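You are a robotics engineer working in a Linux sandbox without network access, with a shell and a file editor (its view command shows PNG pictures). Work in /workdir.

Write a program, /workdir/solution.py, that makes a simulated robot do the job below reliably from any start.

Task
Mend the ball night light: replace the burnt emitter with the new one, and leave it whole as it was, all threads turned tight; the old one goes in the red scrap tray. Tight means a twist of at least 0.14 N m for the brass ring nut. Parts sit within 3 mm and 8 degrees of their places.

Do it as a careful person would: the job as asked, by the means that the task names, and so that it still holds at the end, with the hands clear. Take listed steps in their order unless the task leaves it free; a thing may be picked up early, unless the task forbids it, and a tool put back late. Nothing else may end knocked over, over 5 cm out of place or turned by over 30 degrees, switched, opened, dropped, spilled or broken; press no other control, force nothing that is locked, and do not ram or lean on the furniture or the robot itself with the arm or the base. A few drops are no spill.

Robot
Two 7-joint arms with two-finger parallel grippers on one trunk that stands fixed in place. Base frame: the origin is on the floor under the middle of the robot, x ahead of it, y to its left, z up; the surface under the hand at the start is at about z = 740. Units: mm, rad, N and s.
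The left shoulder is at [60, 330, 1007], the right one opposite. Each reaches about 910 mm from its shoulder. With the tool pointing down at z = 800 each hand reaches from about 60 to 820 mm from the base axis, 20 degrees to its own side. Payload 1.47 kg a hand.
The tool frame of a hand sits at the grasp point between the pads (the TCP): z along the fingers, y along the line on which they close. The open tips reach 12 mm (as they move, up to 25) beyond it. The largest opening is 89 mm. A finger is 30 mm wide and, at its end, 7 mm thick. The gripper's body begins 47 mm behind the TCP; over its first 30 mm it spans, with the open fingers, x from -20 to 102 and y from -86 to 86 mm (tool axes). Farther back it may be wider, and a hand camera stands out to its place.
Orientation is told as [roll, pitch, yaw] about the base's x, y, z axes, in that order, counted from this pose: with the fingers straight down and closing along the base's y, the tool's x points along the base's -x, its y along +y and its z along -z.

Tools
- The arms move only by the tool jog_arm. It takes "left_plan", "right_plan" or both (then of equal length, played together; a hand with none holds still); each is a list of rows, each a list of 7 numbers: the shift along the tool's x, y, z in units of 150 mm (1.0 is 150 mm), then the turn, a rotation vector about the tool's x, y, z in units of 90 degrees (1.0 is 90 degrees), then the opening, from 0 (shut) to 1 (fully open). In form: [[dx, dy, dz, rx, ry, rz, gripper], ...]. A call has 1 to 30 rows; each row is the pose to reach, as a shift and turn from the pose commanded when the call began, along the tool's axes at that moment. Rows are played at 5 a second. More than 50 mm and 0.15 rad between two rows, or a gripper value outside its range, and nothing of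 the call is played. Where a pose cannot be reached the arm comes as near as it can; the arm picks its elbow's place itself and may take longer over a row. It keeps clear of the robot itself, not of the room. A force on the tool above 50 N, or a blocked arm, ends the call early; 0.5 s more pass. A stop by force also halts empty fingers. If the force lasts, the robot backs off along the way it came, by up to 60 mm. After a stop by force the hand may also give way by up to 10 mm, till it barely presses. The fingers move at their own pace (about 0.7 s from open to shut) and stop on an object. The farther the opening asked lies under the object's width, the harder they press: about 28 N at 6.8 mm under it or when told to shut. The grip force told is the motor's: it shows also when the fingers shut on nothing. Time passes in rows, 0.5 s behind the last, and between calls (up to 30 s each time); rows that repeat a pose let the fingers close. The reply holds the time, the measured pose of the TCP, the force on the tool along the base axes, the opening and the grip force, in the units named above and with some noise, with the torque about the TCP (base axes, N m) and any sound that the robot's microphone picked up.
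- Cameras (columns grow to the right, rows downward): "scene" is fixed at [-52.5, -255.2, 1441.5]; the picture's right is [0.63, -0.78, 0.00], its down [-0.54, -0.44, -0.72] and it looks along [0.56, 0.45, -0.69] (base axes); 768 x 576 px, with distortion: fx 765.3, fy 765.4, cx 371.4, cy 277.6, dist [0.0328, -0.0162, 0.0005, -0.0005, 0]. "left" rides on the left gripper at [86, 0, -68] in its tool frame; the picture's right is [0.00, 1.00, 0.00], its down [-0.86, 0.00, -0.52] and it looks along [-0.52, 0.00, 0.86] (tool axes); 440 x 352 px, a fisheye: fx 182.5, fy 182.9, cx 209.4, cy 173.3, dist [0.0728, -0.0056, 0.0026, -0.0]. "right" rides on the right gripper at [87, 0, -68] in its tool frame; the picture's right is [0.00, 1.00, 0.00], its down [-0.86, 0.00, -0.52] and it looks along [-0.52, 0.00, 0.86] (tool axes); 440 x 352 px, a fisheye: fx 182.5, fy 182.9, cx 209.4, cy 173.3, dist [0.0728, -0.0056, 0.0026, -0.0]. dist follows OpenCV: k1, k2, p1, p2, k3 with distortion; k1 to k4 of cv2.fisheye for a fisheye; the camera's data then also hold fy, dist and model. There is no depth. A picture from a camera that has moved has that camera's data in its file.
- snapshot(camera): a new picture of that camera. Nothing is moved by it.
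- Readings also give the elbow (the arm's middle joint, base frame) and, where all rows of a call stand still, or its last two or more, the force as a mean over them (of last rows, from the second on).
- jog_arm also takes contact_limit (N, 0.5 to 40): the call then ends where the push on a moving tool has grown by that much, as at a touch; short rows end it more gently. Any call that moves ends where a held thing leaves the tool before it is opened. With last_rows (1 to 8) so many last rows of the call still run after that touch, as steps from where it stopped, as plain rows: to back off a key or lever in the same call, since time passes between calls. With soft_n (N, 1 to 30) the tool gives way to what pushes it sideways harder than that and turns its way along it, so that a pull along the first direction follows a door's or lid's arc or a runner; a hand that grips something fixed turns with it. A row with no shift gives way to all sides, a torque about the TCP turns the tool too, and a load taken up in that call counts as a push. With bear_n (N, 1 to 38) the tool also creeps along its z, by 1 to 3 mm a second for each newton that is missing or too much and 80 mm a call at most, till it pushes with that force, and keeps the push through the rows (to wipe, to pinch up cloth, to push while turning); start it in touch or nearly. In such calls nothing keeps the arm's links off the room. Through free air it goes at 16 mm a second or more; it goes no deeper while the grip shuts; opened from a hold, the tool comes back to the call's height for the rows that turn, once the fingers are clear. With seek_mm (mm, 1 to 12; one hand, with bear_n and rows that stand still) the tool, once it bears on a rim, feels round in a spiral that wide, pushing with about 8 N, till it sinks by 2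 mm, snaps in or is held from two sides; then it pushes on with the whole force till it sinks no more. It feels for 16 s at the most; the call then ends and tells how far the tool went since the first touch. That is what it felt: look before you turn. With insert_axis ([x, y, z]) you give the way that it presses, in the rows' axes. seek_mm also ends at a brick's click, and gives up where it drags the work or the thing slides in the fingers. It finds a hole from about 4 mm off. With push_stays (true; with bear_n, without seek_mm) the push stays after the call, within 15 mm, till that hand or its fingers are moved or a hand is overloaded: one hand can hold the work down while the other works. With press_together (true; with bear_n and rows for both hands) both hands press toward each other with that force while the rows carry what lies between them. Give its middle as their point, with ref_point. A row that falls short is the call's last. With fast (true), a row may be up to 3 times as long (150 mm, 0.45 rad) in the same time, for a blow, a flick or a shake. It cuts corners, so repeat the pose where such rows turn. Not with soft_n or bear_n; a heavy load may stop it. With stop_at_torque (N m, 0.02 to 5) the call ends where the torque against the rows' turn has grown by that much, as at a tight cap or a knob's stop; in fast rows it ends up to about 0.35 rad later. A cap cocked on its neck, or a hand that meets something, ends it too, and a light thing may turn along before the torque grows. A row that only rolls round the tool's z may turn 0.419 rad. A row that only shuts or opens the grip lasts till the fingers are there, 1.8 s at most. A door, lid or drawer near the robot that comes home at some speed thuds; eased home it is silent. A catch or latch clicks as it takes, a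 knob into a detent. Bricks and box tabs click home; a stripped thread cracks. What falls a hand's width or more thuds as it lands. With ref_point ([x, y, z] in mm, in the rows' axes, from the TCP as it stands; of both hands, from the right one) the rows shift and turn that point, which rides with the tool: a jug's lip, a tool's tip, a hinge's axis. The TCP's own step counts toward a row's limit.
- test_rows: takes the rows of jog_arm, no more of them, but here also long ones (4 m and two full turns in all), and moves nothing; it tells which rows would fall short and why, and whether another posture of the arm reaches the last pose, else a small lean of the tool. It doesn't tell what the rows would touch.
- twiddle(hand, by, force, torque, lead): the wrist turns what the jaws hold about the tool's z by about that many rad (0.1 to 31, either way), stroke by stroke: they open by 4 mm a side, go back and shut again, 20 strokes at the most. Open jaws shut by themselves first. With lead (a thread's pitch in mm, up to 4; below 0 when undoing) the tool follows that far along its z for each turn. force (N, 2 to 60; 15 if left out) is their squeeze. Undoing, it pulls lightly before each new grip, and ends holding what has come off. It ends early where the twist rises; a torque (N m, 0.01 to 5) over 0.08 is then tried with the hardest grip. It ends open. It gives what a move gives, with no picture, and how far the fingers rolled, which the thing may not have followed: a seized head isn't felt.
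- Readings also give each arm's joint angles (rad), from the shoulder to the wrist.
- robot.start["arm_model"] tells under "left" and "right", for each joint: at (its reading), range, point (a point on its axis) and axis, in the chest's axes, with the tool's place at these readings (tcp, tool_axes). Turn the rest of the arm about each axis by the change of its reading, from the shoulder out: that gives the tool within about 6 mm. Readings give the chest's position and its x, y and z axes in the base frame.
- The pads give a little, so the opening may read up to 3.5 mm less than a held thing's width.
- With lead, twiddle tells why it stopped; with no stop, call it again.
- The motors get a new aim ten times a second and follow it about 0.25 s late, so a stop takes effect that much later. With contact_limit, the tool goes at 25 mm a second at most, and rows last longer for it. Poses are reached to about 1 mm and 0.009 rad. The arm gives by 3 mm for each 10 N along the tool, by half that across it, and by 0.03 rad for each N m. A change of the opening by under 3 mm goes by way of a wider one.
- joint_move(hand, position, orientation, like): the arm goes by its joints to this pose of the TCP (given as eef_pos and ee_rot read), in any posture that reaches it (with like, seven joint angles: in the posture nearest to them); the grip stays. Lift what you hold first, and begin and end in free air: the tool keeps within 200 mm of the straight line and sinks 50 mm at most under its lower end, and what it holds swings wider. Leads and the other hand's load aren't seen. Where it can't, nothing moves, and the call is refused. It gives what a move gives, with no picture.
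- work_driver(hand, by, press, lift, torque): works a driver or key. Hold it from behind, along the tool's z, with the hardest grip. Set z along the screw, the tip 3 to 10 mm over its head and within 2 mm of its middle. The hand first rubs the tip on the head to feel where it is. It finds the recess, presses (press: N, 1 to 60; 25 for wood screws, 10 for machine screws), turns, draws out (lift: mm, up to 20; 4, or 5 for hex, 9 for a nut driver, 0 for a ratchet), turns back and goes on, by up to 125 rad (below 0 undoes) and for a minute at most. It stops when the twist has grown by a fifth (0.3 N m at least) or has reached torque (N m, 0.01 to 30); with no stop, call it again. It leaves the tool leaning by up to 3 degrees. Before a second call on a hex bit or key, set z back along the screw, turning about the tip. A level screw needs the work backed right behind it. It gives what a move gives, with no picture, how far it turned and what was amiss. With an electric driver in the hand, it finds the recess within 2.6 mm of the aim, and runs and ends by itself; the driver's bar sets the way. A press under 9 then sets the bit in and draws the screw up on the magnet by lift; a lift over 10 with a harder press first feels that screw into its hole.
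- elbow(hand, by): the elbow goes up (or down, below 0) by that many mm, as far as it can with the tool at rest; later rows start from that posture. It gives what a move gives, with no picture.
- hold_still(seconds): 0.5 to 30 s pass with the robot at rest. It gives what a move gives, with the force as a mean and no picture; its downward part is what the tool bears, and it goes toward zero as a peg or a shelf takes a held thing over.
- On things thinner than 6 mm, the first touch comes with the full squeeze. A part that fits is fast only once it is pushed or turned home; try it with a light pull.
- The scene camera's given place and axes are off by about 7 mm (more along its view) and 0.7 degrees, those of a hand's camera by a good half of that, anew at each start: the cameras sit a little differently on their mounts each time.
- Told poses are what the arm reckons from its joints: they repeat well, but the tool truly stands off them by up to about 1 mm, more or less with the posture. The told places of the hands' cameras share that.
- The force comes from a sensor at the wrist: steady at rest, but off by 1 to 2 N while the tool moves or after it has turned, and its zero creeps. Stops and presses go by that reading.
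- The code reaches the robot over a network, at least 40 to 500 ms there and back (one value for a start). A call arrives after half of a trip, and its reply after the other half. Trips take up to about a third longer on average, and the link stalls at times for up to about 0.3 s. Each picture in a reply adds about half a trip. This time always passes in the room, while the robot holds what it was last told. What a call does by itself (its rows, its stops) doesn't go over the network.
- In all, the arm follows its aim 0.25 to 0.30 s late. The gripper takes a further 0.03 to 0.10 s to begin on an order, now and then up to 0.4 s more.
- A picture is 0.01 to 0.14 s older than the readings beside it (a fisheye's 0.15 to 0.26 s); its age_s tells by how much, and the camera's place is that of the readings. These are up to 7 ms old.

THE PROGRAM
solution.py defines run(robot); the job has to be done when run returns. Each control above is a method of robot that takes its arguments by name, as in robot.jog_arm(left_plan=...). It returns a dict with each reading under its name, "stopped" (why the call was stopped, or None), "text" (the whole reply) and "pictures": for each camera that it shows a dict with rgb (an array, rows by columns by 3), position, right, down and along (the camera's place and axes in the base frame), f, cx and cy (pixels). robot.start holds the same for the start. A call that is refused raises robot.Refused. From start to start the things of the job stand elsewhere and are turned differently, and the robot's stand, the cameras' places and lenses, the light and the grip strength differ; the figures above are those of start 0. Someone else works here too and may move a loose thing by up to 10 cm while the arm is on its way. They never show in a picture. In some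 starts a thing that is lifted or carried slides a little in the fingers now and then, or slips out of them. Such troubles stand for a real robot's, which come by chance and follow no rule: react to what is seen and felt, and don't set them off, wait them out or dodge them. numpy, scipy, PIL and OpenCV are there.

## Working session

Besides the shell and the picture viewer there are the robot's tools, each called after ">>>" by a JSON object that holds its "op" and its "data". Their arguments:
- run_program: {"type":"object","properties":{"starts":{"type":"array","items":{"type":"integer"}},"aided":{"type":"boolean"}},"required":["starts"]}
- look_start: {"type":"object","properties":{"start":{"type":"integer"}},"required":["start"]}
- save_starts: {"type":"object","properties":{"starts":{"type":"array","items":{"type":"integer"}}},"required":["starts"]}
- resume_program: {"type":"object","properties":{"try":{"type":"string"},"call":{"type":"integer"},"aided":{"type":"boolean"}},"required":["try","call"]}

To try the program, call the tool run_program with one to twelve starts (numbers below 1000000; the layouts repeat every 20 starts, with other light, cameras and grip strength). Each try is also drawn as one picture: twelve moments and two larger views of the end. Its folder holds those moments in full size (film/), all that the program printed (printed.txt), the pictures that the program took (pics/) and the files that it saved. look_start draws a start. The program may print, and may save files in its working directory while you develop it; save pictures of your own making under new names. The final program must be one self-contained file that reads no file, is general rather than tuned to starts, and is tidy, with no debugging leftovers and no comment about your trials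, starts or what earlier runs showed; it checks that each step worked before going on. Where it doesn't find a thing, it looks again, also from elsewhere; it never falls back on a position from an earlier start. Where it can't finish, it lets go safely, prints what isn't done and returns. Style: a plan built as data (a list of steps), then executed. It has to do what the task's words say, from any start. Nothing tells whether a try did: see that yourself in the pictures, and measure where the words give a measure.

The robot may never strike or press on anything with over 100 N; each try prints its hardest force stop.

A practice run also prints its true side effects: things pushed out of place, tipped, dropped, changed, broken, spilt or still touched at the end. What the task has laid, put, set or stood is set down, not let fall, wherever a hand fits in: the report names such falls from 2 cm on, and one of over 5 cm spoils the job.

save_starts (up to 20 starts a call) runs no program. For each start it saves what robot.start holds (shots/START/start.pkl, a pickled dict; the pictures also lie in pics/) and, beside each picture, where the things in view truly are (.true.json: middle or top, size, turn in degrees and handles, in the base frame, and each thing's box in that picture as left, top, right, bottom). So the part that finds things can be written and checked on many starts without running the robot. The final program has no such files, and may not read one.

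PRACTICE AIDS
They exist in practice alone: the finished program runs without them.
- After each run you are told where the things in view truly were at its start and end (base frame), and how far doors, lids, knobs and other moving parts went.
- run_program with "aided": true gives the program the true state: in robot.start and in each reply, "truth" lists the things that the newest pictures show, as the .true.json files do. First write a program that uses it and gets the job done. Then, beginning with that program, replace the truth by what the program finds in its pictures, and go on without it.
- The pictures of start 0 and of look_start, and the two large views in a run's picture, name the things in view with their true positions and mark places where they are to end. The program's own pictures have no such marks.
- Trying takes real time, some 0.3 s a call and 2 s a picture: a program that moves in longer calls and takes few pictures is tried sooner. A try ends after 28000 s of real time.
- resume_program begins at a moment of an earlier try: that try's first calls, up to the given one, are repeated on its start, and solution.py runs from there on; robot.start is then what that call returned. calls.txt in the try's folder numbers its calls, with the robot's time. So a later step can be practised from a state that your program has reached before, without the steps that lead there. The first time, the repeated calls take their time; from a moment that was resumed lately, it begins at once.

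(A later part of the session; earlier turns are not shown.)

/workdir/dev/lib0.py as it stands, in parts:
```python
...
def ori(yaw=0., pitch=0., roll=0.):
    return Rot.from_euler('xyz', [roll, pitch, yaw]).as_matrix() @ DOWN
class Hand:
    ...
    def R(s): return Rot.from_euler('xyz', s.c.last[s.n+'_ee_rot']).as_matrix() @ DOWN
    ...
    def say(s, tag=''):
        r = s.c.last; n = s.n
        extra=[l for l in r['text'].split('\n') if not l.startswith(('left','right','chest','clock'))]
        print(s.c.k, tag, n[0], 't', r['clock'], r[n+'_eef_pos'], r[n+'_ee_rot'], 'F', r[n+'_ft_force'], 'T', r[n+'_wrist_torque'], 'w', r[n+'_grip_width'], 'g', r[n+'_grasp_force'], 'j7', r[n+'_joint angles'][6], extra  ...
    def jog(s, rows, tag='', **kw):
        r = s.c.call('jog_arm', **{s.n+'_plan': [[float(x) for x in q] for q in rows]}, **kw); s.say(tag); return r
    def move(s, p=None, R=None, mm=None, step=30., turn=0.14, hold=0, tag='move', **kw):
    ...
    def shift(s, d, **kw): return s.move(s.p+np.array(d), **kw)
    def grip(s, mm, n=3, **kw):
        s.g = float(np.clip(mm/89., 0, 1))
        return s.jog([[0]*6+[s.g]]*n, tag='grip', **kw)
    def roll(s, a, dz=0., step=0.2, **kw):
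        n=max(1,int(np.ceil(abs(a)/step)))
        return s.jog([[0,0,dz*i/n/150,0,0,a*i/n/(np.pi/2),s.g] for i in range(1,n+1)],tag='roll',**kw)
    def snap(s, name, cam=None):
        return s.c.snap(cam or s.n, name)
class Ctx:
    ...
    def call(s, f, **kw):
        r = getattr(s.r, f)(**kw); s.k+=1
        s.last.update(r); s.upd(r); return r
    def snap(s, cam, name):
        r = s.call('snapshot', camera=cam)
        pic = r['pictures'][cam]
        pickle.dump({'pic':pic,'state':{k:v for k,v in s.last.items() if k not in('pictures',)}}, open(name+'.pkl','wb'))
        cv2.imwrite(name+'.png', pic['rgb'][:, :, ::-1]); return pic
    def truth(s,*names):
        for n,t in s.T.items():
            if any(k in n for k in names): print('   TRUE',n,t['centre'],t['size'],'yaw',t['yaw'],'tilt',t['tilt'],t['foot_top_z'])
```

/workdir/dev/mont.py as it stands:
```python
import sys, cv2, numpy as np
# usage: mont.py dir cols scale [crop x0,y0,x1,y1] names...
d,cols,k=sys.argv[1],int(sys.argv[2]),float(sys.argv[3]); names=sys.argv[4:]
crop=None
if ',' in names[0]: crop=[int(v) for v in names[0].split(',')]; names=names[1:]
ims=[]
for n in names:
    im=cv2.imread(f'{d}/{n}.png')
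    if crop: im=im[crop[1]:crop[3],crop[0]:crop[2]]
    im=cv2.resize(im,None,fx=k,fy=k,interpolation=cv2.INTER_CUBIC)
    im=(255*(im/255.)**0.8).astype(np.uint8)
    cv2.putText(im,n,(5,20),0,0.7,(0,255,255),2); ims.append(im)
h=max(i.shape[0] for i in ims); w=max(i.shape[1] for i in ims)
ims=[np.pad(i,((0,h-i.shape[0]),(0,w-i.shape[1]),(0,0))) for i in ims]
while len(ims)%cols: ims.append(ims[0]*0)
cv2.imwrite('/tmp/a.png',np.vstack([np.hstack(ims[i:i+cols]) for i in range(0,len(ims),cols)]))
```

```bash
cd /workdir; cat runs/006_start0/printed.txt | head -24
```

```text
1 grip r t 64.2 [383.2, 83.4, 795.0] [-0.002, 0.003, 0.307] F [0.0, 0.0, -0.6] T [-0.01, 0.0, 0.0] w 61.5 g 0.1 j7 -2.457 
2 roll r t 66.8 [383.5, 82.7, 794.5] [0.0, -0.002, -3.002] F [1.1, -1.1, -1.1] T [0.17, 0.17, 0.0] w 61.5 g 0.2 j7 0.586 
3 move r t 67.8 [383.1, 83.1, 795.7] [0.0, -0.002, -2.997] F [1.2, -0.9, -0.8] T [0.15, 0.19, 0.02] w 61.5 g 0.1 j7 0.585 
4 grip r t 69.3 [383.1, 83.2, 795.7] [0.0, -0.002, -2.997] F [1.0, -0.8, -0.7] T [0.15, 0.17, 0.01] w 51.7 g 19.5 j7 0.585 
5 roll r t 70.9 [382.8, 83.6, 795.8] [0.002, -0.002, -2.213] F [1.3, -1.0, -0.9] T [0.16, 0.17, -0.02] w 51.7 g 19.0 j7 -0.12 
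6 roll r t 72.4 [382.5, 83.8, 796.0] [0.002, -0.002, -1.426] F [0.9, -0.8, -0.6] T [0.11, 0.18, 0.03] w 51.7 g 19.4 j7 -0.852 
   TRUE brass ring nut [383.0, 83.0, 784.0] [52.0, 52.0, 16.0] yaw 62.0 tilt 0 [776.0, 792.0]
8 roll r t 74.4 [382.2, 83.5, 796.1] [0.002, -0.004, -0.639] F [-0.9, 1.6, -0.6] T [0.06, 0.12, 0.02] w 51.7 g 19.4 j7 -1.571 
9 roll r t 76.0 [381.9, 83.1, 795.9] [0.0, -0.002, 0.148] F [-2.5, -0.3, 0.4] T [-0.03, 0.01, -0.03] w 51.7 g 19.7 j7 -2.304 
   TRUE brass ring nut [383.0, 83.0, 784.0] [52.0, 52.0, 16.0] yaw 152.0 tilt 0 [776.0, 792.0]
11 grip r t 77.9 [382.8, 83.7, 796.2] [0.0, -0.002, 0.148] F [0.0, 0.4, -0.3] T [-0.05, 0.0, 0.0] w 61.9 g 0.1 j7 -2.306 
12 roll r t 80.3 [383.1, 82.8, 796.0] [0.0, -0.002, -3.002] F [0.7, -1.1, -1.0] T [0.16, 0.12, 0.0] w 61.9 g 0.0 j7 0.592 
13 move r t 81.2 [382.7, 83.2, 796.2] [0.002, -0.002, -2.997] F [1.3, -1.2, -0.8] T [0.18, 0.21, 0.0] w 61.9 g 0.1 j7 0.588 
14 grip r t 82.8 [382.8, 83.3, 796.2] [0.0, -0.002, -2.995] F [1.4, -1.1, -0.8] T [0.18, 0.22, 0.0] w 51.7 g 18.8 j7 0.588 
15 roll r t 84.4 [382.8, 83.3, 796.4] [0.002, -0.002, -2.21] F [1.4, -1.2, -0.6] T [0.16, 0.17, -0.01] w 51.7 g 19.2 j7 -0.138 
16 roll r t 85.9 [382.8, 83.3, 796.5] [0.002, -0.002, -1.421] F [1.2, -1.0, -0.7] T [0.12, 0.11, 0.02] w 51.7 g 19.2 j7 -0.853 
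   TRUE brass ring nut [383.0, 83.0, 784.0] [52.0, 52.0, 16.0] yaw -118.0 tilt 0 [776.0, 792.0]
18 roll r t 87.9 [382.5, 83.4, 796.5] [0.002, -0.004, -0.635] F [1.0, -0.5, -0.3] T [0.05, 0.11, 0.02] w 51.7 g 19.1 j7 -1.585 
19 roll r t 89.4 [382.5, 83.4, 796.6] [0.0, -0.004, 0.145] F [0.1, -0.6, -0.6] T [0.05, -0.01, 0.04] w 51.7 g 19.3 j7 -2.297 
   TRUE brass ring nut [383.0, 83.0, 785.0] [52.0, 52.0, 16.0] yaw -28.0 tilt 0 [777.0, 793.0]
21 grip r t 91.3 [382.5, 83.4, 796.7] [0.0, -0.003, 0.142] F [0.0, 0.0, -0.7] T [0.01, -0.01, 0.01] w 61.9 g 0.2 j7 -2.295 
22 roll r t 93.7 [382.8, 83.1, 796.1] [-0.002, -0.002, -3.002] F [1.2, -1.4, -1.3] T [0.21, 0.2, 0.0] w 61.9 g 0.0 j7 0.597 
23 move r t 94.7 [382.9, 83.4, 796.3] [-0.002, -0.002, -2.997] F [1.0, -1.1, -0.7] T [0.18, 0.17, 0.01] w 61.9 g 0.0 j7 0.592 
24 grip r t 96.2 [382.6, 83.4, 796.4] [0.005, 0.004, -2.997] F [1.0, -1.2, -0.9] T [0.17, 0.17, 0.02] w 51.7 g 19.4 j7 0.602 
```

```bash
cd /workdir
cat > dev/e6.py <<'EOF'
def run(robot):
    c=Ctx(robot); L,R=c.L,c.Rr
    f=np.array([383,83.])
    R.roll(-1.7,step=0.4); R.move([*f,797],ori(-np.pi/2))
    for k in range(3):
        r=c.call('twiddle',hand='right',by=-12,force=15,lead=-1.0); R.say('tw'); print({k:v for k,v in r.items() if not k.startswith(('left','right_','chest','truth','text'))})
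        R.snap('t%d'%k); c.truth('nut','refl','foot')
        if R.w<53: break
    c.snap('scene','d6')
EOF
cat dev/lib0.py dev/e6.py > solution.py
```

```text
(no output)
```

>>> {"op": "resume_program", "data": {"try": "006_start0", "call": 82, "aided": true}}

```text
start 0: the program ran to its end; ended at 161 s after 5 calls; force stops 0; side effects: night ring is still touched; picture: runs/007_start0/film.png
truly, at the start (base frame, mm): night light foot middle [383.0, 83.0, 770.0], turned -41.0 degrees; silver reflector middle [383.0, 83.0, 803.0], turned -41.0 degrees; new emitter middle [337.0, -101.0, 755.0], turned 61.0 degrees; brass ring nut middle [383.0, 83.0, 783.0], turned -41.0 degrees; night light ball middle [383.0, 83.0, 834.0], turned -41.0 degrees; red scrap tray top [481.0, -59.0, 752.0], turned 5.0 degrees; red scrap tray middle [481.0, -59.0, 759.0], turned 5.0 degrees; green project board middle [425.0, 12.0, 748.0], turned -87.0 degrees; night light leaflet middle [716.0, 41.0, 873.0], turned -99.0 degrees
truly, at the end (base frame, mm): night light foot middle [382.0, 83.0, 770.0], turned -40.0 degrees; silver reflector middle [382.0, 83.0, 803.0], turned -40.0 degrees; new emitter middle [337.0, -101.0, 755.0], turned 61.0 degrees; brass ring nut middle [383.0, 83.0, 793.0], turned 120.0 degrees; night light ball middle [465.0, 184.0, 768.0], turned -40.0 degrees; red scrap tray top [481.0, -59.0, 752.0], turned 5.0 degrees; green project board middle [425.0, 12.0, 748.0], turned -87.0 degrees; red scrap tray middle [481.0, -59.0, 759.0], turned 5.0 degrees; night light leaflet middle [716.0, 41.0, 873.0], turned -99.0 degrees
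1 roll r t 110.8 [382.4, 83.3, 797.6] [-0.003, 0.0, -1.295] F [0.3, -1.0, -1.1] T [0.16, 0.05, 0.0] w 61.9 g 0.0 j7 -0.97 
2 move r t 111.9 [383.3, 82.5, 796.9] [-0.007, 0.0, -1.574] F [0.4, -1.0, -0.8] T [0.13, 0.09, 0.02] w 61.9 g 0.1 j7 -0.733 
3 tw r t 160.5 [382.7, 83.7, 804.2] [-0.011, 0.007, 1.007] F [-0.1, 0.8, -1.3] T [-0.1, -0.01, -0.01] w 52.0 g 27.3 j7 -2.894 ['fingers rolled: -12.008', 'strokes: 5', 'stopped: it has come off its thread and is still held']
{'stopped': 'it has come off its thread and is still held', 'clock': 160.5, 'fingers rolled': -12.008, 'strokes': 5, 'pictures': {}}
   TRUE night light foot [382.0, 83.0, 770.0] [100.0, 100.0, 44.0] yaw -40.0 tilt 0 [748.0, 792.0]
   TRUE silver reflector [382.0, 83.0, 803.0] [39.0, 39.0, 38.0] yaw -40.0 tilt 0 [784.0, 822.0]
   TRUE brass ring nut [383.0, 83.0, 793.0] [52.0, 52.0, 16.0] yaw 120.0 tilt 1 [785.0, 802.0]
```

```bash
cd /workdir
cat > dev/e7.py <<'EOF'
def run(robot):
    c=Ctx(robot); L,R=c.L,c.Rr
    f=np.array([382.4,83.1])
    R.g=45/89
    R.shift([0,0,50],step=5); R.snap('n0')
    R.move([380,190,860],ori(0))
    R.move([380,190,768],ori(0))
    R.move([380,190,755],ori(0),step=1.5,contact_limit=3); R.snap('n1'); c.truth('nut')
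    R.grip(65); R.shift([0,0,40]); R.snap('n2'); c.truth('nut'); R.shift([0,0,60])
    R.move([*f,860],ori(0),mm=50); R.snap('r0')
    R.move([*f,812],ori(0),step=10); R.move([*f,812],ori(0)); R.snap('r1')
    R.grip(36); R.grip(27); 
    for i in range(3): R.jog([[0,0,-1/150,0,0,0,R.g]]*2)
    R.shift([0,0,45],step=5); R.snap('r2'); c.truth('')
    R.move([380,265,860],ori(0))
    R.move([380,265,784],ori(0))
    R.move([380,265,770],ori(0),step=1.5,contact_limit=3); R.snap('r3'); c.truth('refl')
    R.grip(55); R.shift([0,0,80]); 
    R.move([*f,860],ori(0),mm=50);R.snap('k0')
    R.move([*f,815],ori(0),mm=89);R.snap('k1')
    R.move([f[0]+40,f[1],800],ori(0),mm=89);R.snap('k2')
    R.move([f[0]-40,f[1],785],ori(0),mm=89);R.snap('k3')
    R.move([*f,860],ori(0),mm=50)
    c.snap('scene','d6')
EOF
cat dev/lib0.py dev/e7.py > solution.py
```

```text
(no output)
```

>>> {"op": "resume_program", "data": {"try": "007_start0", "call": 87, "aided": true}}

```text
start 0: the program ran to its end; ended at 209 s after 38 calls; force stops 0; side effects: none; picture: runs/008_start0/film.png
truly, at the start (base frame, mm): night light foot middle [383.0, 83.0, 770.0], turned -41.0 degrees; silver reflector middle [383.0, 83.0, 803.0], turned -41.0 degrees; new emitter middle [337.0, -101.0, 755.0], turned 61.0 degrees; brass ring nut middle [383.0, 83.0, 783.0], turned -41.0 degrees; night light ball middle [383.0, 83.0, 834.0], turned -41.0 degrees; red scrap tray top [481.0, -59.0, 752.0], turned 5.0 degrees; red scrap tray middle [481.0, -59.0, 759.0], turned 5.0 degrees; green project board middle [425.0, 12.0, 748.0], turned -87.0 degrees; night light leaflet middle [716.0, 41.0, 873.0], turned -99.0 degrees
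truly, at the end (base frame, mm): night light foot middle [382.0, 83.0, 770.0], turned -40.0 degrees; frosted lens middle [382.0, 83.0, 802.0], turned -40.0 degrees; silver reflector middle [380.0, 264.0, 767.0], turned -41.0 degrees; new emitter middle [337.0, -101.0, 755.0], turned 61.0 degrees; brass ring nut middle [379.0, 190.0, 756.0], turned 62.0 degrees; night light ball middle [465.0, 184.0, 768.0], turned -40.0 degrees; burnt emitter middle [382.0, 83.0, 793.0], turned -40.0 degrees; red scrap tray top [481.0, -59.0, 752.0], turned 5.0 degrees; green project board middle [425.0, 12.0, 748.0], turned -87.0 degrees; red scrap tray middle [481.0, -59.0, 759.0], turned 5.0 degrees; night light leaflet middle [716.0, 41.0, 873.0], turned -99.0 degrees
1 j7 -2.039 
   TRUE night light foot [382.0, 83.0, 770.0] [100.0, 100.0, 44.0] yaw -40.0 tilt 0 [748.0, 792.0]
   TRUE silver reflector [382.0, 84.0, 852.0] [39.0, 39.0, 38.0] yaw -40.0 tilt 0 [833.0, 871.0]
   TRUE new emitter [337.0, -101.0, 755.0] [24.0, 24.0, 15.0] yaw 61.0 tilt 0 [748.0, 763.0]
   TRUE brass ring nut [379.0, 190.0, 756.0] [52.0, 52.0, 16.0] yaw 62.0 tilt 0 [748.0, 764.0]
   TRUE night light ball [465.0, 184.0, 768.0] [40.0, 40.0, 39.0] yaw -40.0 tilt 0 [748.0, 787.0]
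   TRUE green project board [425.0, 12.0, 748.0] [560.0, 240.0, 16.0] yaw -87.0 tilt 0 [740.0, 756.0]
   TRUE red scrap tray [481.0, -59.0, 759.0] [90.0, 70.0, 22.0] yaw 5.0 tilt 0 [748.0, 770.0]
   TRUE night light leaflet [716.0, 41.0, 873.0] [420.0, 193.0, 265.0] yaw -99.0 tilt 0 [740.0, 1005.0]
   TRUE frosted lens [382.0, 83.0, 802.0] [22.0, 22.0, 12.0] yaw -40.0 tilt 0 [796.0, 808.0]
   TRUE burnt emitter [382.0, 83.0, 793.0] [24.0, 24.0, 15.0] yaw -40.0 tilt 0 [786.0, 801.0]
23 move r t 192.1 [378.7, 265.1, 860.3] [0.0, 0.0, 0.0] F [-0.1, 0.1, -0.4] T [-0.02, -0.01, -0.01] w 31.6 g 16.0 j7 -1.861 
24 move r t 193.6 [381.0, 264.8, 783.4] [0.0, 0.0, 0.0] F [-0.2, 0.2, -0.2] T [-0.02, -0.02, 0.0] w 31.6 g 16.1 j7 -1.841 
25 move r t 196.0 [380.1, 264.6, 775.7] [0.0, 0.0, 0.0] F [-0.2, -0.1, 0.3] T [-0.02, -0.01, 0.0] w 31.6 g 16.5 j7 -1.838 ["stopped in row 8 (right hand): the force on the tool changed by as much as was asked; the commanded pose now lies on the row's line, as far along as the tool got"]
   TRUE silver reflector [380.0, 264.0, 767.0] [39.0, 39.0, 38.0] yaw -41.0 tilt 0 [748.0, 786.0]
27 grip r t 197.9 [380.1, 264.6, 775.7] [0.0, 0.0, 0.0] F [0.2, 0.1, -0.3] T [-0.02, 0.02, -0.01] w 54.7 g 0.0 j7 -1.838 
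28 move r t 199.3 [379.9, 264.9, 855.4] [0.0, 0.0, 0.002] F [-0.3, 0.2, -0.4] T [-0.04, -0.03, -0.01] w 54.7 g 0.1 j7 -1.864 
29 move r t 201.4 [382.2, 82.4, 860.4] [0.0, 0.002, 0.002] F [-0.2, 0.0, -0.1] T [-0.02, -0.02, 0.0] w 49.6 g 0.0 j7 -2.035 
31 move r t 202.9 [383.2, 84.1, 814.7] [-0.001, 0.002, 0.002] F [-0.3, -0.1, -0.1] T [0.01, -0.04, 0.0] w 88.7 g 0.1 j7 -1.983 
33 move r t 205.2 [421.8, 82.4, 800.9] [-0.002, 0.0, -0.005] F [-0.4, 0.1, -0.2] T [-0.02, -0.08, 0.0] w 88.7 g 0.1 j7 -2.016 
35 move r t 206.9 [343.0, 82.8, 784.7] [0.004, -0.007, 0.002] F [-0.5, -0.4, -0.1] T [0.06, -0.09, 0.0] w 88.7 g 0.1 j7 -1.878 
37 move r t 208.8 [382.3, 83.7, 859.7] [-0.003, 0.004, 0.002] F [-0.1, -0.3, -0.2] T [0.03, -0.02, 0.0] w 49.6 g 0.2 j7 -2.025
```

```bash
cd /workdir; cat runs/008_start0/printed.txt | head -24; python3 dev/mont.py runs/008_start0 4 2.5 120,90,300,290 n0 n1 n2 r0 r1 r2 r3 k0 k1 k2 k3
```

```text
1 move r t 164.0 [382.6, 84.1, 854.5] [-0.01, 0.005, 1.007] F [-0.5, 0.7, -1.4] T [-0.09, -0.09, -0.01] w 52.0 g 27.3 j7 -2.951 
3 move r t 166.7 [380.0, 189.9, 859.5] [-0.005, -0.004, 0.009] F [0.5, 0.0, -1.4] T [0.01, 0.06, 0.0] w 52.0 g 27.6 j7 -1.899 
4 move r t 168.3 [379.7, 190.8, 770.4] [0.002, 0.0, 0.0] F [0.4, 0.6, 2.5] T [-0.1, 0.03, -0.02] w 52.0 g 27.4 j7 -1.847 
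5 move r t 169.5 [379.7, 190.8, 770.4] [0.002, 0.002, 0.0] F [-0.2, 0.3, 0.5] T [-0.08, -0.06, 0.0] w 52.0 g 27.9 j7 -1.848 ["stopped in row 3 (right hand): the force on the tool changed by as much as was asked; the commanded pose now lies on the row's line, as far along as the tool got"]
   TRUE brass ring nut [379.0, 191.0, 760.0] [52.0, 52.0, 16.0] yaw 62.0 tilt 1 [751.0, 768.0]
7 grip r t 171.4 [379.3, 189.7, 770.6] [0.002, 0.002, -0.009] F [-0.3, 0.3, 0.3] T [-0.04, -0.03, 0.0] w 65.3 g 0.0 j7 -1.841 
8 move r t 172.6 [378.8, 190.3, 810.4] [0.004, 0.002, -0.009] F [-0.1, 0.2, 0.0] T [-0.04, -0.02, 0.01] w 65.3 g 0.1 j7 -1.859 
   TRUE brass ring nut [379.0, 190.0, 756.0] [52.0, 52.0, 16.0] yaw 62.0 tilt 0 [748.0, 764.0]
10 move r t 174.3 [379.3, 189.9, 870.8] [0.004, 0.0, -0.009] F [-0.1, 0.2, -0.3] T [-0.03, -0.02, 0.0] w 65.3 g 0.0 j7 -1.888 
11 move r t 176.0 [382.9, 82.8, 859.9] [0.002, 0.0, 0.0] F [0.2, -0.1, -0.3] T [0.02, 0.02, 0.01] w 50.3 g 0.1 j7 -2.04 
13 move r t 178.1 [382.1, 83.5, 811.8] [0.0, 0.002, 0.0] F [-0.3, 0.0, 0.1] T [-0.01, -0.05, 0.0] w 50.3 g 0.0 j7 -1.988 
14 move r t 179.1 [382.5, 82.9, 811.9] [0.0, 0.002, 0.0] F [-0.3, 0.0, -0.1] T [0.0, -0.05, 0.0] w 50.3 g 0.0 j7 -1.99 
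16 grip r t 181.0 [382.5, 82.9, 811.9] [0.0, 0.002, 0.0] F [-0.2, 0.0, 0.0] T [-0.01, -0.03, 0.0] w 36.4 g 0.0 j7 -1.99 
17 grip r t 182.5 [382.5, 82.8, 811.9] [0.0, 0.002, 0.0] F [-0.2, -0.2, -0.1] T [0.0, -0.03, 0.0] w 31.6 g 16.3 j7 -1.99 
18  r t 183.7 [382.5, 82.9, 812.9] [0.0, 0.002, 0.0] F [-0.5, 0.1, -0.3] T [-0.02, -0.08, -0.01] w 31.6 g 16.1 j7 -1.99 
19  r t 184.9 [382.5, 82.8, 813.7] [0.0, 0.002, 0.0] F [0.1, 0.0, -0.2] T [0.0, 0.01, -0.01] w 31.6 g 15.1 j7 -1.991 
20  r t 186.0 [382.5, 82.7, 814.6] [0.0, 0.002, 0.0] F [-0.1, 0.2, -0.4] T [-0.02, -0.02, -0.01] w 31.6 g 15.9 j7 -1.991 
21 move r t 188.8 [382.9, 83.6, 860.4] [0.0, 0.002, 0.0] F [-0.4, 0.0, -0.6] T [0.01, -0.04, -0.01] w 31.6 g 16.1 j7 -2.039 
   TRUE night light foot [382.0, 83.0, 770.0] [100.0, 100.0, 44.0] yaw -40.0 tilt 0 [748.0, 792.0]
   TRUE silver reflector [382.0, 84.0, 852.0] [39.0, 39.0, 38.0] yaw -40.0 tilt 0 [833.0, 871.0]
   TRUE new emitter [337.0, -101.0, 755.0] [24.0, 24.0, 15.0] yaw 61.0 tilt 0 [748.0, 763.0]
   TRUE brass ring nut [379.0, 190.0, 756.0] [52.0, 52.0, 16.0] yaw 62.0 tilt 0 [748.0, 764.0]
   TRUE night light ball [465.0, 184.0, 768.0] [40.0, 40.0, 39.0] yaw -40.0 tilt 0 [748.0, 787.0]
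   TRUE green project board [425.0, 12.0, 748.0] [560.0, 240.0, 16.0] yaw -87.0 tilt 0 [740.0, 756.0]
```

View /tmp/a.png

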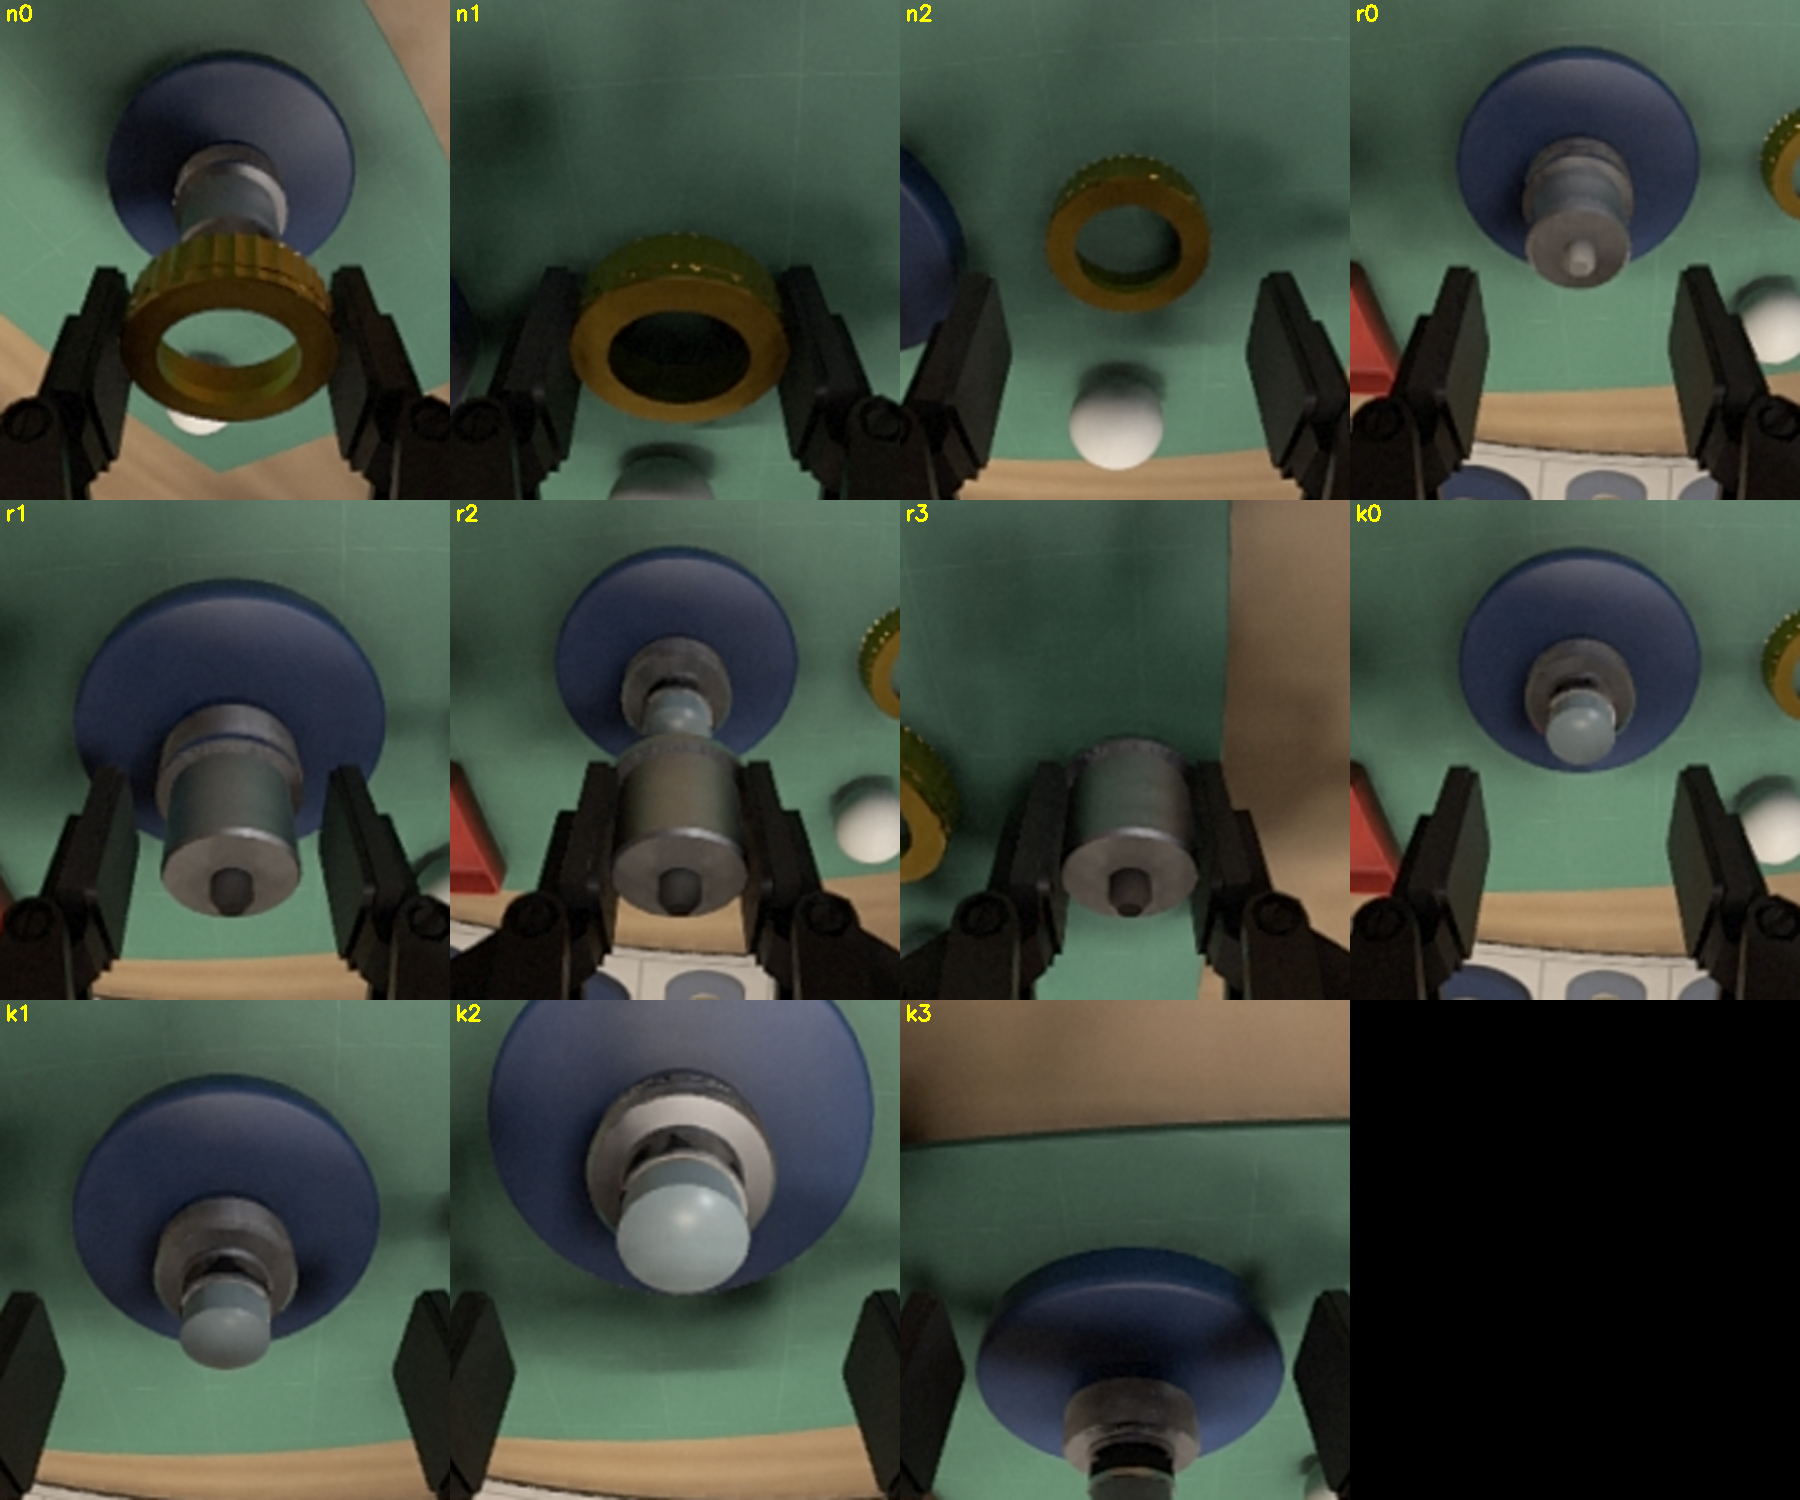

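```bash
cd /workdir; sed -i "s/extra or '')/[x[:60] for x in extra] or '')/" dev/lib0.py
cat > dev/e8.py <<'EOF'
def run(robot):
    c=Ctx(robot); L,R=c.L,c.Rr
    f=np.array([382.4,83.1])
    R.move([380,-20,860],ori(0)); R.move([380,-20,780],ori(0))
    for w in (0,12,24,32,40,60,75):
        R.move([380,-20,777],ori(0),mm=w,hold=2)
        R.move([380,-20,760],ori(0),step=1,contact_limit=2,tag='TIP')
    R.move([380,-20,860],ori(0),mm=36);
    R.move([*f,860],ori(0))
    R.move([*f,823.5],ori(0),step=10); R.move([*f,823.5],ori(0)); R.snap('a0')
    R.grip(26); R.grip(18); R.snap('a1')
    for i in range(3): R.jog([[0,0,-1/150,0,0,0,R.g]]*2)
    R.shift([0,0,35],step=5); R.snap('a2'); c.truth('lens','burnt')
    R.move([380,-20,860],ori(0))
    R.move([380,-20,782],ori(0))
    R.move([380,-20,770],ori(0),step=1.,contact_limit=2); R.snap('a3'); c.truth('lens')
    R.grip(40); R.shift([0,0,25]); R.snap('a4'); R.shift([0,0,60])
    R.move([*f,860],ori(0),mm=89);R.snap('k0')
    R.move([*f,820],ori(0),mm=89);R.snap('k1')
    R.move([f[0]+40,f[1],800],ori(0),mm=89);R.snap('k2')
    R.move([f[0]+70,f[1],790],ori(0),mm=89);R.snap('k3')
    R.move([f[0]+70,f[1],860],ori(0),mm=89)
    R.move([*f,860],ori(0),mm=40)
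    R.move([*f,818],ori(0),step=10); R.move([*f,818],ori(0)); 
    R.grip(29); R.grip(20); R.snap('m1')
    for i in range(4): R.jog([[0,0,-1/150,0,0,0,R.g]]*2)
    R.shift([0,0,35],step=5); R.snap('m2'); c.truth('lens','burnt')
EOF
cat dev/lib0.py dev/e8.py > solution.py
```

```text
(no output)
```

>>> {"op": "resume_program", "data": {"try": "008_start0", "call": 125, "aided": true}}

```text
start 0: the program ran to its end; ended at 287 s after 58 calls; force stops 0; side effects: none; picture: runs/009_start0/film.png
truly, at the start (base frame, mm): night light foot middle [383.0, 83.0, 770.0], turned -41.0 degrees; silver reflector middle [383.0, 83.0, 803.0], turned -41.0 degrees; new emitter middle [337.0, -101.0, 755.0], turned 61.0 degrees; brass ring nut middle [383.0, 83.0, 783.0], turned -41.0 degrees; night light ball middle [383.0, 83.0, 834.0], turned -41.0 degrees; red scrap tray top [481.0, -59.0, 752.0], turned 5.0 degrees; red scrap tray middle [481.0, -59.0, 759.0], turned 5.0 degrees; green project board middle [425.0, 12.0, 748.0], turned -87.0 degrees; night light leaflet middle [716.0, 41.0, 873.0], turned -99.0 degrees
truly, at the end (base frame, mm): night light foot middle [382.0, 83.0, 770.0], turned -40.0 degrees; frosted lens middle [379.0, -20.0, 754.0], turned -40.0 degrees; silver reflector middle [380.0, 264.0, 767.0], turned -41.0 degrees; new emitter middle [337.0, -101.0, 755.0], turned 61.0 degrees; brass ring nut middle [379.0, 190.0, 756.0], turned 62.0 degrees; night light ball middle [465.0, 184.0, 768.0], turned -40.0 degrees; burnt emitter middle [382.0, 83.0, 793.0], turned -41.0 degrees; red scrap tray top [481.0, -59.0, 752.0], turned 5.0 degrees; green project board middle [425.0, 12.0, 748.0], turned -87.0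 degrees; red scrap tray middle [481.0, -59.0, 759.0], turned 5.0 degrees; night light leaflet middle [716.0, 41.0, 873.0], turned -99.0 degrees
frosted lens [379.0, -20.0, 754.0] [22.0, 22.0, 12.0] yaw -41.0 tilt 0 [748.0, 760.0]
34 grip r t 261.8 [380.2, -20.0, 775.4] [-0.002, 0.002, -0.005] F [0.2, -0.4, 0.0] T [0.06, 0.02, 0.0] w 40.1 g 0.1 j7 -2.107 
35 move r t 262.8 [378.9, -19.9, 800.0] [-0.002, 0.002, -0.005] F [0.5, -0.1, -0.3] T [0.01, 0.08, 0.0] w 40.1 g 0.1 j7 -2.161 
37 move r t 264.3 [379.3, -20.0, 860.0] [-0.002, 0.002, -0.005] F [-0.1, -0.2, 0.0] T [0.02, -0.01, -0.01] w 40.1 g 0.1 j7 -2.295 
38 move r t 266.0 [382.7, 82.9, 860.0] [0.0, 0.0, 0.002] F [0.1, -0.5, -0.4] T [0.05, 0.03, -0.01] w 88.7 g 0.1 j7 -2.005 
40 move r t 267.6 [382.1, 83.0, 819.6] [0.0, 0.0, 0.002] F [0.4, 0.1, 0.1] T [-0.02, 0.07, 0.0] w 88.7 g 0.0 j7 -1.958 
42 move r t 269.2 [423.1, 83.6, 800.7] [0.0, 0.002, 0.003] F [-0.1, -0.1, 0.2] T [0.01, -0.01, -0.02] w 88.7 g 0.0 j7 -1.995 
44 move r t 270.7 [452.1, 82.8, 790.0] [0.0, 0.0, -0.005] F [0.1, 0.2, -0.1] T [-0.02, 0.01, 0.01] w 88.7 g 0.1 j7 -2.021 
46 move r t 272.4 [451.7, 82.5, 860.0] [0.002, -0.004, 0.002] F [0.4, -0.4, -0.1] T [0.04, 0.07, -0.01] w 88.7 g 0.1 j7 -2.079 
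47 move r t 273.9 [383.3, 83.6, 860.3] [-0.003, 0.002, 0.0] F [0.5, 0.2, -0.1] T [-0.01, 0.06, -0.02] w 39.4 g 0.0 j7 -2.0 
48 move r t 275.6 [381.9, 83.4, 817.4] [-0.002, -0.002, 0.0] F [0.3, 0.1, -0.2] T [-0.02, 0.05, -0.01] w 39.4 g 0.0 j7 -1.948 
49 move r t 276.6 [382.7, 82.4, 818.9] [0.0, -0.004, 0.0] F [-0.1, -0.2, -0.1] T [0.03, -0.01, 0.0] w 39.4 g 0.1 j7 -1.953 
50 grip r t 278.1 [382.4, 82.5, 818.8] [0.0, -0.004, 0.0] F [-0.2, -0.1, 0.1] T [0.02, -0.03, -0.01] w 28.9 g 0.1 j7 -1.953 
51 grip r t 279.7 [382.9, 83.3, 820.3] [0.0, -0.004, 0.0] F [-0.9, -1.4, 4.2] T [-0.03, 0.03, 0.01] w 19.7 g 0.3 j7 -1.953 
53  r t 281.2 [383.0, 83.4, 820.3] [0.0, -0.004, 0.0] F [-0.4, -1.0, 2.4] T [0.0, 0.04, 0.0] w 19.7 g 0.0 j7 -1.953 
54  r t 282.4 [382.2, 82.8, 820.6] [0.0, -0.004, 0.0] F [0.5, -0.2, 0.4] T [0.02, 0.06, -0.01] w 19.7 g 0.0 j7 -1.953 
55  r t 283.5 [382.1, 82.7, 821.5] [0.0, -0.004, 0.0] F [0.1, -0.1, -0.1] T [0.01, 0.02, -0.01] w 19.7 g 0.1 j7 -1.955 
56  r t 284.7 [382.3, 82.9, 822.8] [0.0, -0.004, 0.0] F [0.4, -0.2, 0.0] T [0.03, 0.07, 0.0] w 19.7 g 0.0 j7 -1.955 
57 move r t 286.8 [382.3, 82.7, 857.5] [0.0, -0.004, 0.0] F [0.6, -0.2, 0.2] T [0.03, 0.08, -0.01] w 19.7 g 0.0 j7 -1.995 
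   TRUE frosted lens [379.0, -20.0, 754.0] [22.0, 22.0, 12.0] yaw -40.0 tilt 0 [748.0, 760.0]
   TRUE burnt emitter [382.0, 83.0, 793.0] [24.0, 24.0, 15.0] yaw -41.0 tilt 0 [786.0, 801.0]
```

```bash
cd /workdir; grep TIP runs/009_start0/printed.txt | cut -c1-150; sed -n 21,33p runs/009_start0/printed.txt; python3 dev/mont.py runs/009_start0 4 2.5 120,90,300,290 a0 a1 a2 a3 a4 k0 k1 k2 k3 m1 m2
```

```text
4 TIP r t 215.8 [380.2, -20.3, 772.1] [-0.002, 0.002, 0.0] F [0.2, 0.1, 0.1] T [-0.01, 0.04, -0.01] w 0.0 g 22.9 j7 -2.119 ['stopped in row 8 (right h
6 TIP r t 219.2 [380.0, -19.2, 773.1] [0.003, -0.005, 0.0] F [0.1, 0.5, 0.4] T [-0.06, -0.01, 0.0] w 11.9 g 0.0 j7 -2.115 ['stopped in row 7 (right ha
8 TIP r t 222.5 [380.3, -20.5, 773.2] [-0.002, 0.002, 0.0] F [-0.2, -0.2, -0.3] T [0.03, -0.03, 0.0] w 24.1 g 0.0 j7 -2.122 ['stopped in row 6 (right 
10 TIP r t 226.0 [379.6, -19.8, 772.8] [-0.002, 0.002, 0.0] F [-0.4, -0.6, 0.5] T [0.02, 0.0, 0.01] w 32.0 g 0.0 j7 -2.119 ['stopped in row 7 (right h
12 TIP r t 229.5 [380.1, -19.6, 772.3] [0.003, -0.005, 0.0] F [0.3, -0.1, 0.4] T [0.04, 0.04, 0.01] w 40.1 g 0.1 j7 -2.114 ['stopped in row 7 (right h
14 TIP r t 233.6 [379.8, -20.2, 769.1] [-0.002, 0.002, 0.0] F [-0.1, -0.3, 0.3] T [0.0, -0.01, 0.01] w 59.5 g 0.1 j7 -2.112 ['stopped in row 10 (right
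16 TIP r t 238.4 [380.4, -19.7, 765.2] [0.0, 0.002, 0.0] F [-0.4, 0.3, 0.7] T [-0.1, -0.03, 0.01] w 74.8 g 0.1 j7 -2.101 ['stopped in row 14 (right ha
22 grip r t 246.3 [382.9, 82.9, 823.0] [0.002, 0.0, -0.002] F [-0.3, 0.9, 0.4] T [-0.15, -0.05, 0.02] w 25.5 g 0.1 j7 -1.97 
23 grip r t 247.9 [382.9, 82.9, 823.0] [0.002, 0.0, -0.002] F [-0.2, 0.9, 0.4] T [-0.15, -0.04, 0.01] w 22.1 g 13.6 j7 -1.97 
25  r t 249.4 [383.0, 83.0, 824.1] [0.002, 0.0, -0.002] F [-0.2, 0.8, 0.3] T [-0.13, -0.05, 0.0] w 22.1 g 13.5 j7 -1.972 
26  r t 250.6 [383.0, 83.0, 825.0] [0.002, 0.0, -0.002] F [-0.2, 0.6, -0.1] T [-0.1, -0.05, 0.0] w 22.1 g 13.8 j7 -1.974 
27  r t 251.7 [383.1, 83.1, 826.2] [0.002, 0.0, -0.002] F [0.0, 0.6, -0.1] T [-0.1, -0.01, 0.01] w 22.1 g 13.7 j7 -1.974 
28 move r t 253.9 [382.8, 82.7, 861.4] [0.002, 0.0, -0.002] F [-0.1, 0.6, -0.1] T [-0.09, -0.02, 0.01] w 22.1 g 13.7 j7 -2.014 
   TRUE frosted lens [382.0, 83.0, 840.0] [22.0, 22.0, 12.0] yaw -40.0 tilt 0 [834.0, 846.0]
   TRUE burnt emitter [382.0, 83.0, 793.0] [24.0, 24.0, 15.0] yaw -40.0 tilt 0 [786.0, 801.0]
30 move r t 255.8 [380.2, -20.2, 859.9] [0.003, -0.004, 0.005] F [-0.2, 0.8, 0.1] T [-0.14, -0.04, 0.01] w 22.1 g 13.4 j7 -2.309 
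31 move r t 257.2 [379.9, -19.6, 781.9] [-0.001, 0.002, 0.004] F [-0.4, 0.9, 0.3] T [-0.13, -0.07, 0.02] w 22.1 g 13.7 j7 -2.128 
32 move r t 259.7 [380.1, -20.1, 775.4] [-0.002, 0.002, -0.005] F [0.1, -0.3, 0.3] T [0.03, 0.01, 0.0] w 22.1 g 13.6 j7 -2.107 ['stopped in row 9 (right hand): the force on the tool changed']
   TRUE frosted lens [379.0, -20.0, 754.0] [22.0, 22.0, 12.0] yaw -41.0 tilt 0 [748.0, 760.0]
34 grip r t 261.8 [380.2, -20.0, 775.4] [-0.002, 0.002, -0.005] F [0.2, -0.4, 0.0] T [0.06, 0.02, 0.0] w 40.1 g 0.1 j7 -2.107 
```

View /tmp/a.png

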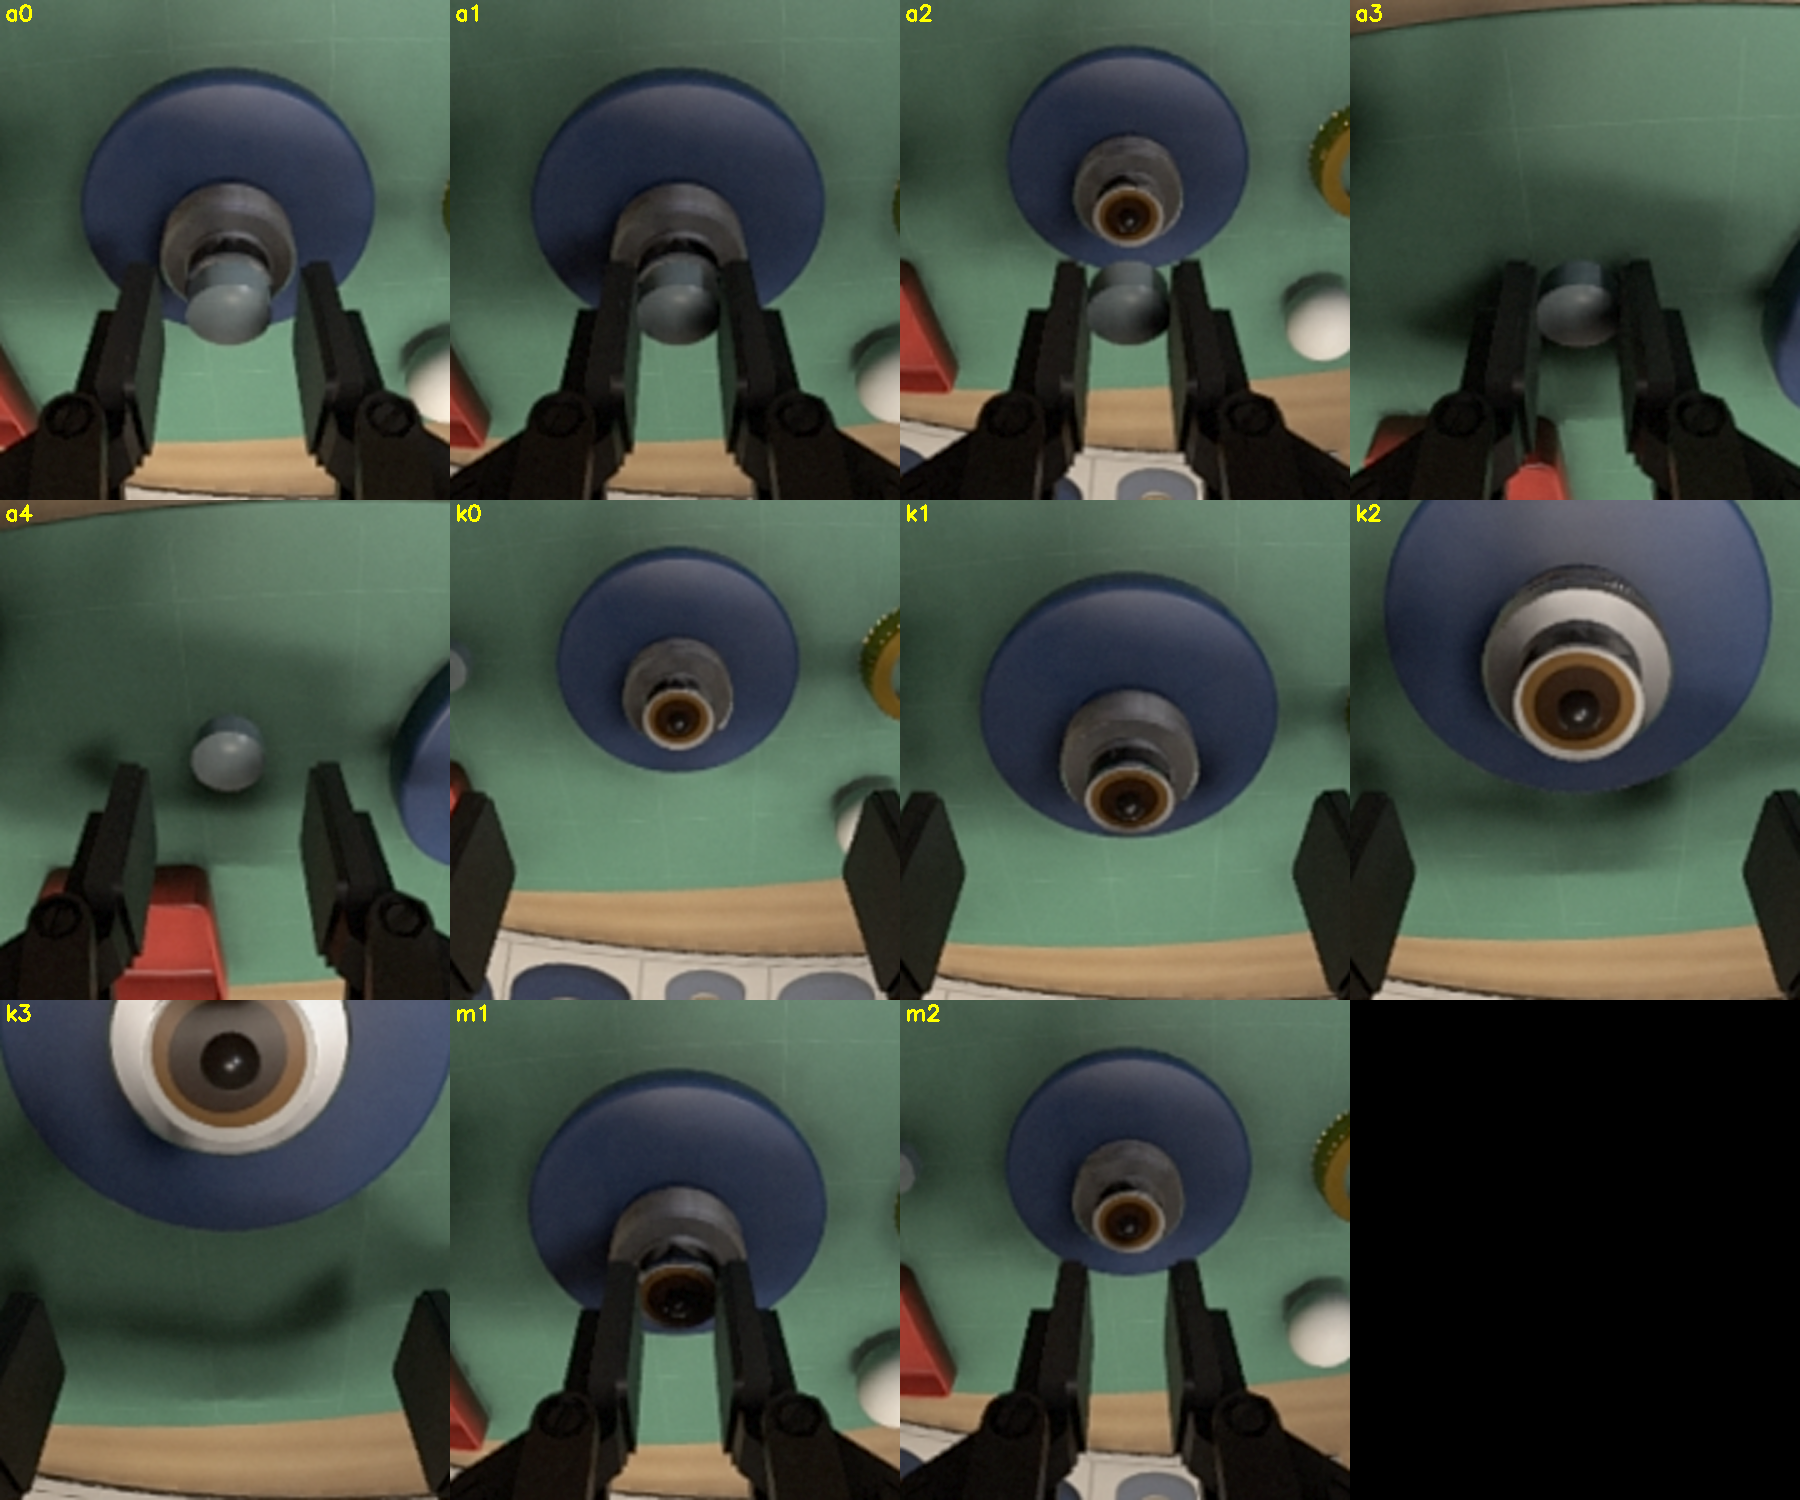

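```bash
cd /workdir
cat > dev/e9.py <<'EOF'
def run(robot):
    c=Ctx(robot); L,R=c.L,c.Rr
    cp=R.p; cR=R.R
    def err(tag):
        print(tag, np.round(R.p-cp,2), np.round(1000*Rot.from_matrix(R.R@cR.T).as_rotvec(),0), c.last['clock'], c.last['right_joint angles'])
    def go(p,Q,n,hold=0,tag='go',**kw):
        nonlocal cp,cR
        d=cR.T@(np.array(p)-cp); rv=Rot.from_matrix(cR.T@Q).as_rotvec()
        rows=[[*(d*i/n/150),*(rv*i/n/(np.pi/2)),0.45] for i in range(1,n+1)]; rows+=[rows[-1]]*hold
        c.call('jog_arm',right_plan=[[float(x) for x in q] for q in rows],**kw); cp=np.array(p,float); cR=Q; err(tag)
    rng=np.random.default_rng(0)
    for k in range(3):
        p=np.array([400,0,900])+rng.uniform(-60,60,3)*[1,1,.2]; Q=ori(rng.uniform(-1.5,0))
        go(p,Q,12,tag='big')
        go(p,Q,1,tag=' zero')
        go(p,Q,1,tag=' zero')
        go(p,Q,5,tag=' zero5')
        c.call('hold_still',seconds=1); err(' hold')
        for i in range(4): go(cp+[0.25,0,0],Q,1,tag=' x+.25')
        for i in range(4): go(cp+[0,-0.25,0],Q,1,tag=' y-.25')
        go(cp+[0,0,-10],Q,5,tag=' z-10')
        go(cp+[0,0,-10],Q,10,tag=' z-10 cl',contact_limit=3)
        go(cp+[0,0,-10],Q,5,hold=3,tag=' z-10 h3')
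EOF
cat dev/lib0.py dev/e9.py > solution.py
```

```text
(no output)
```

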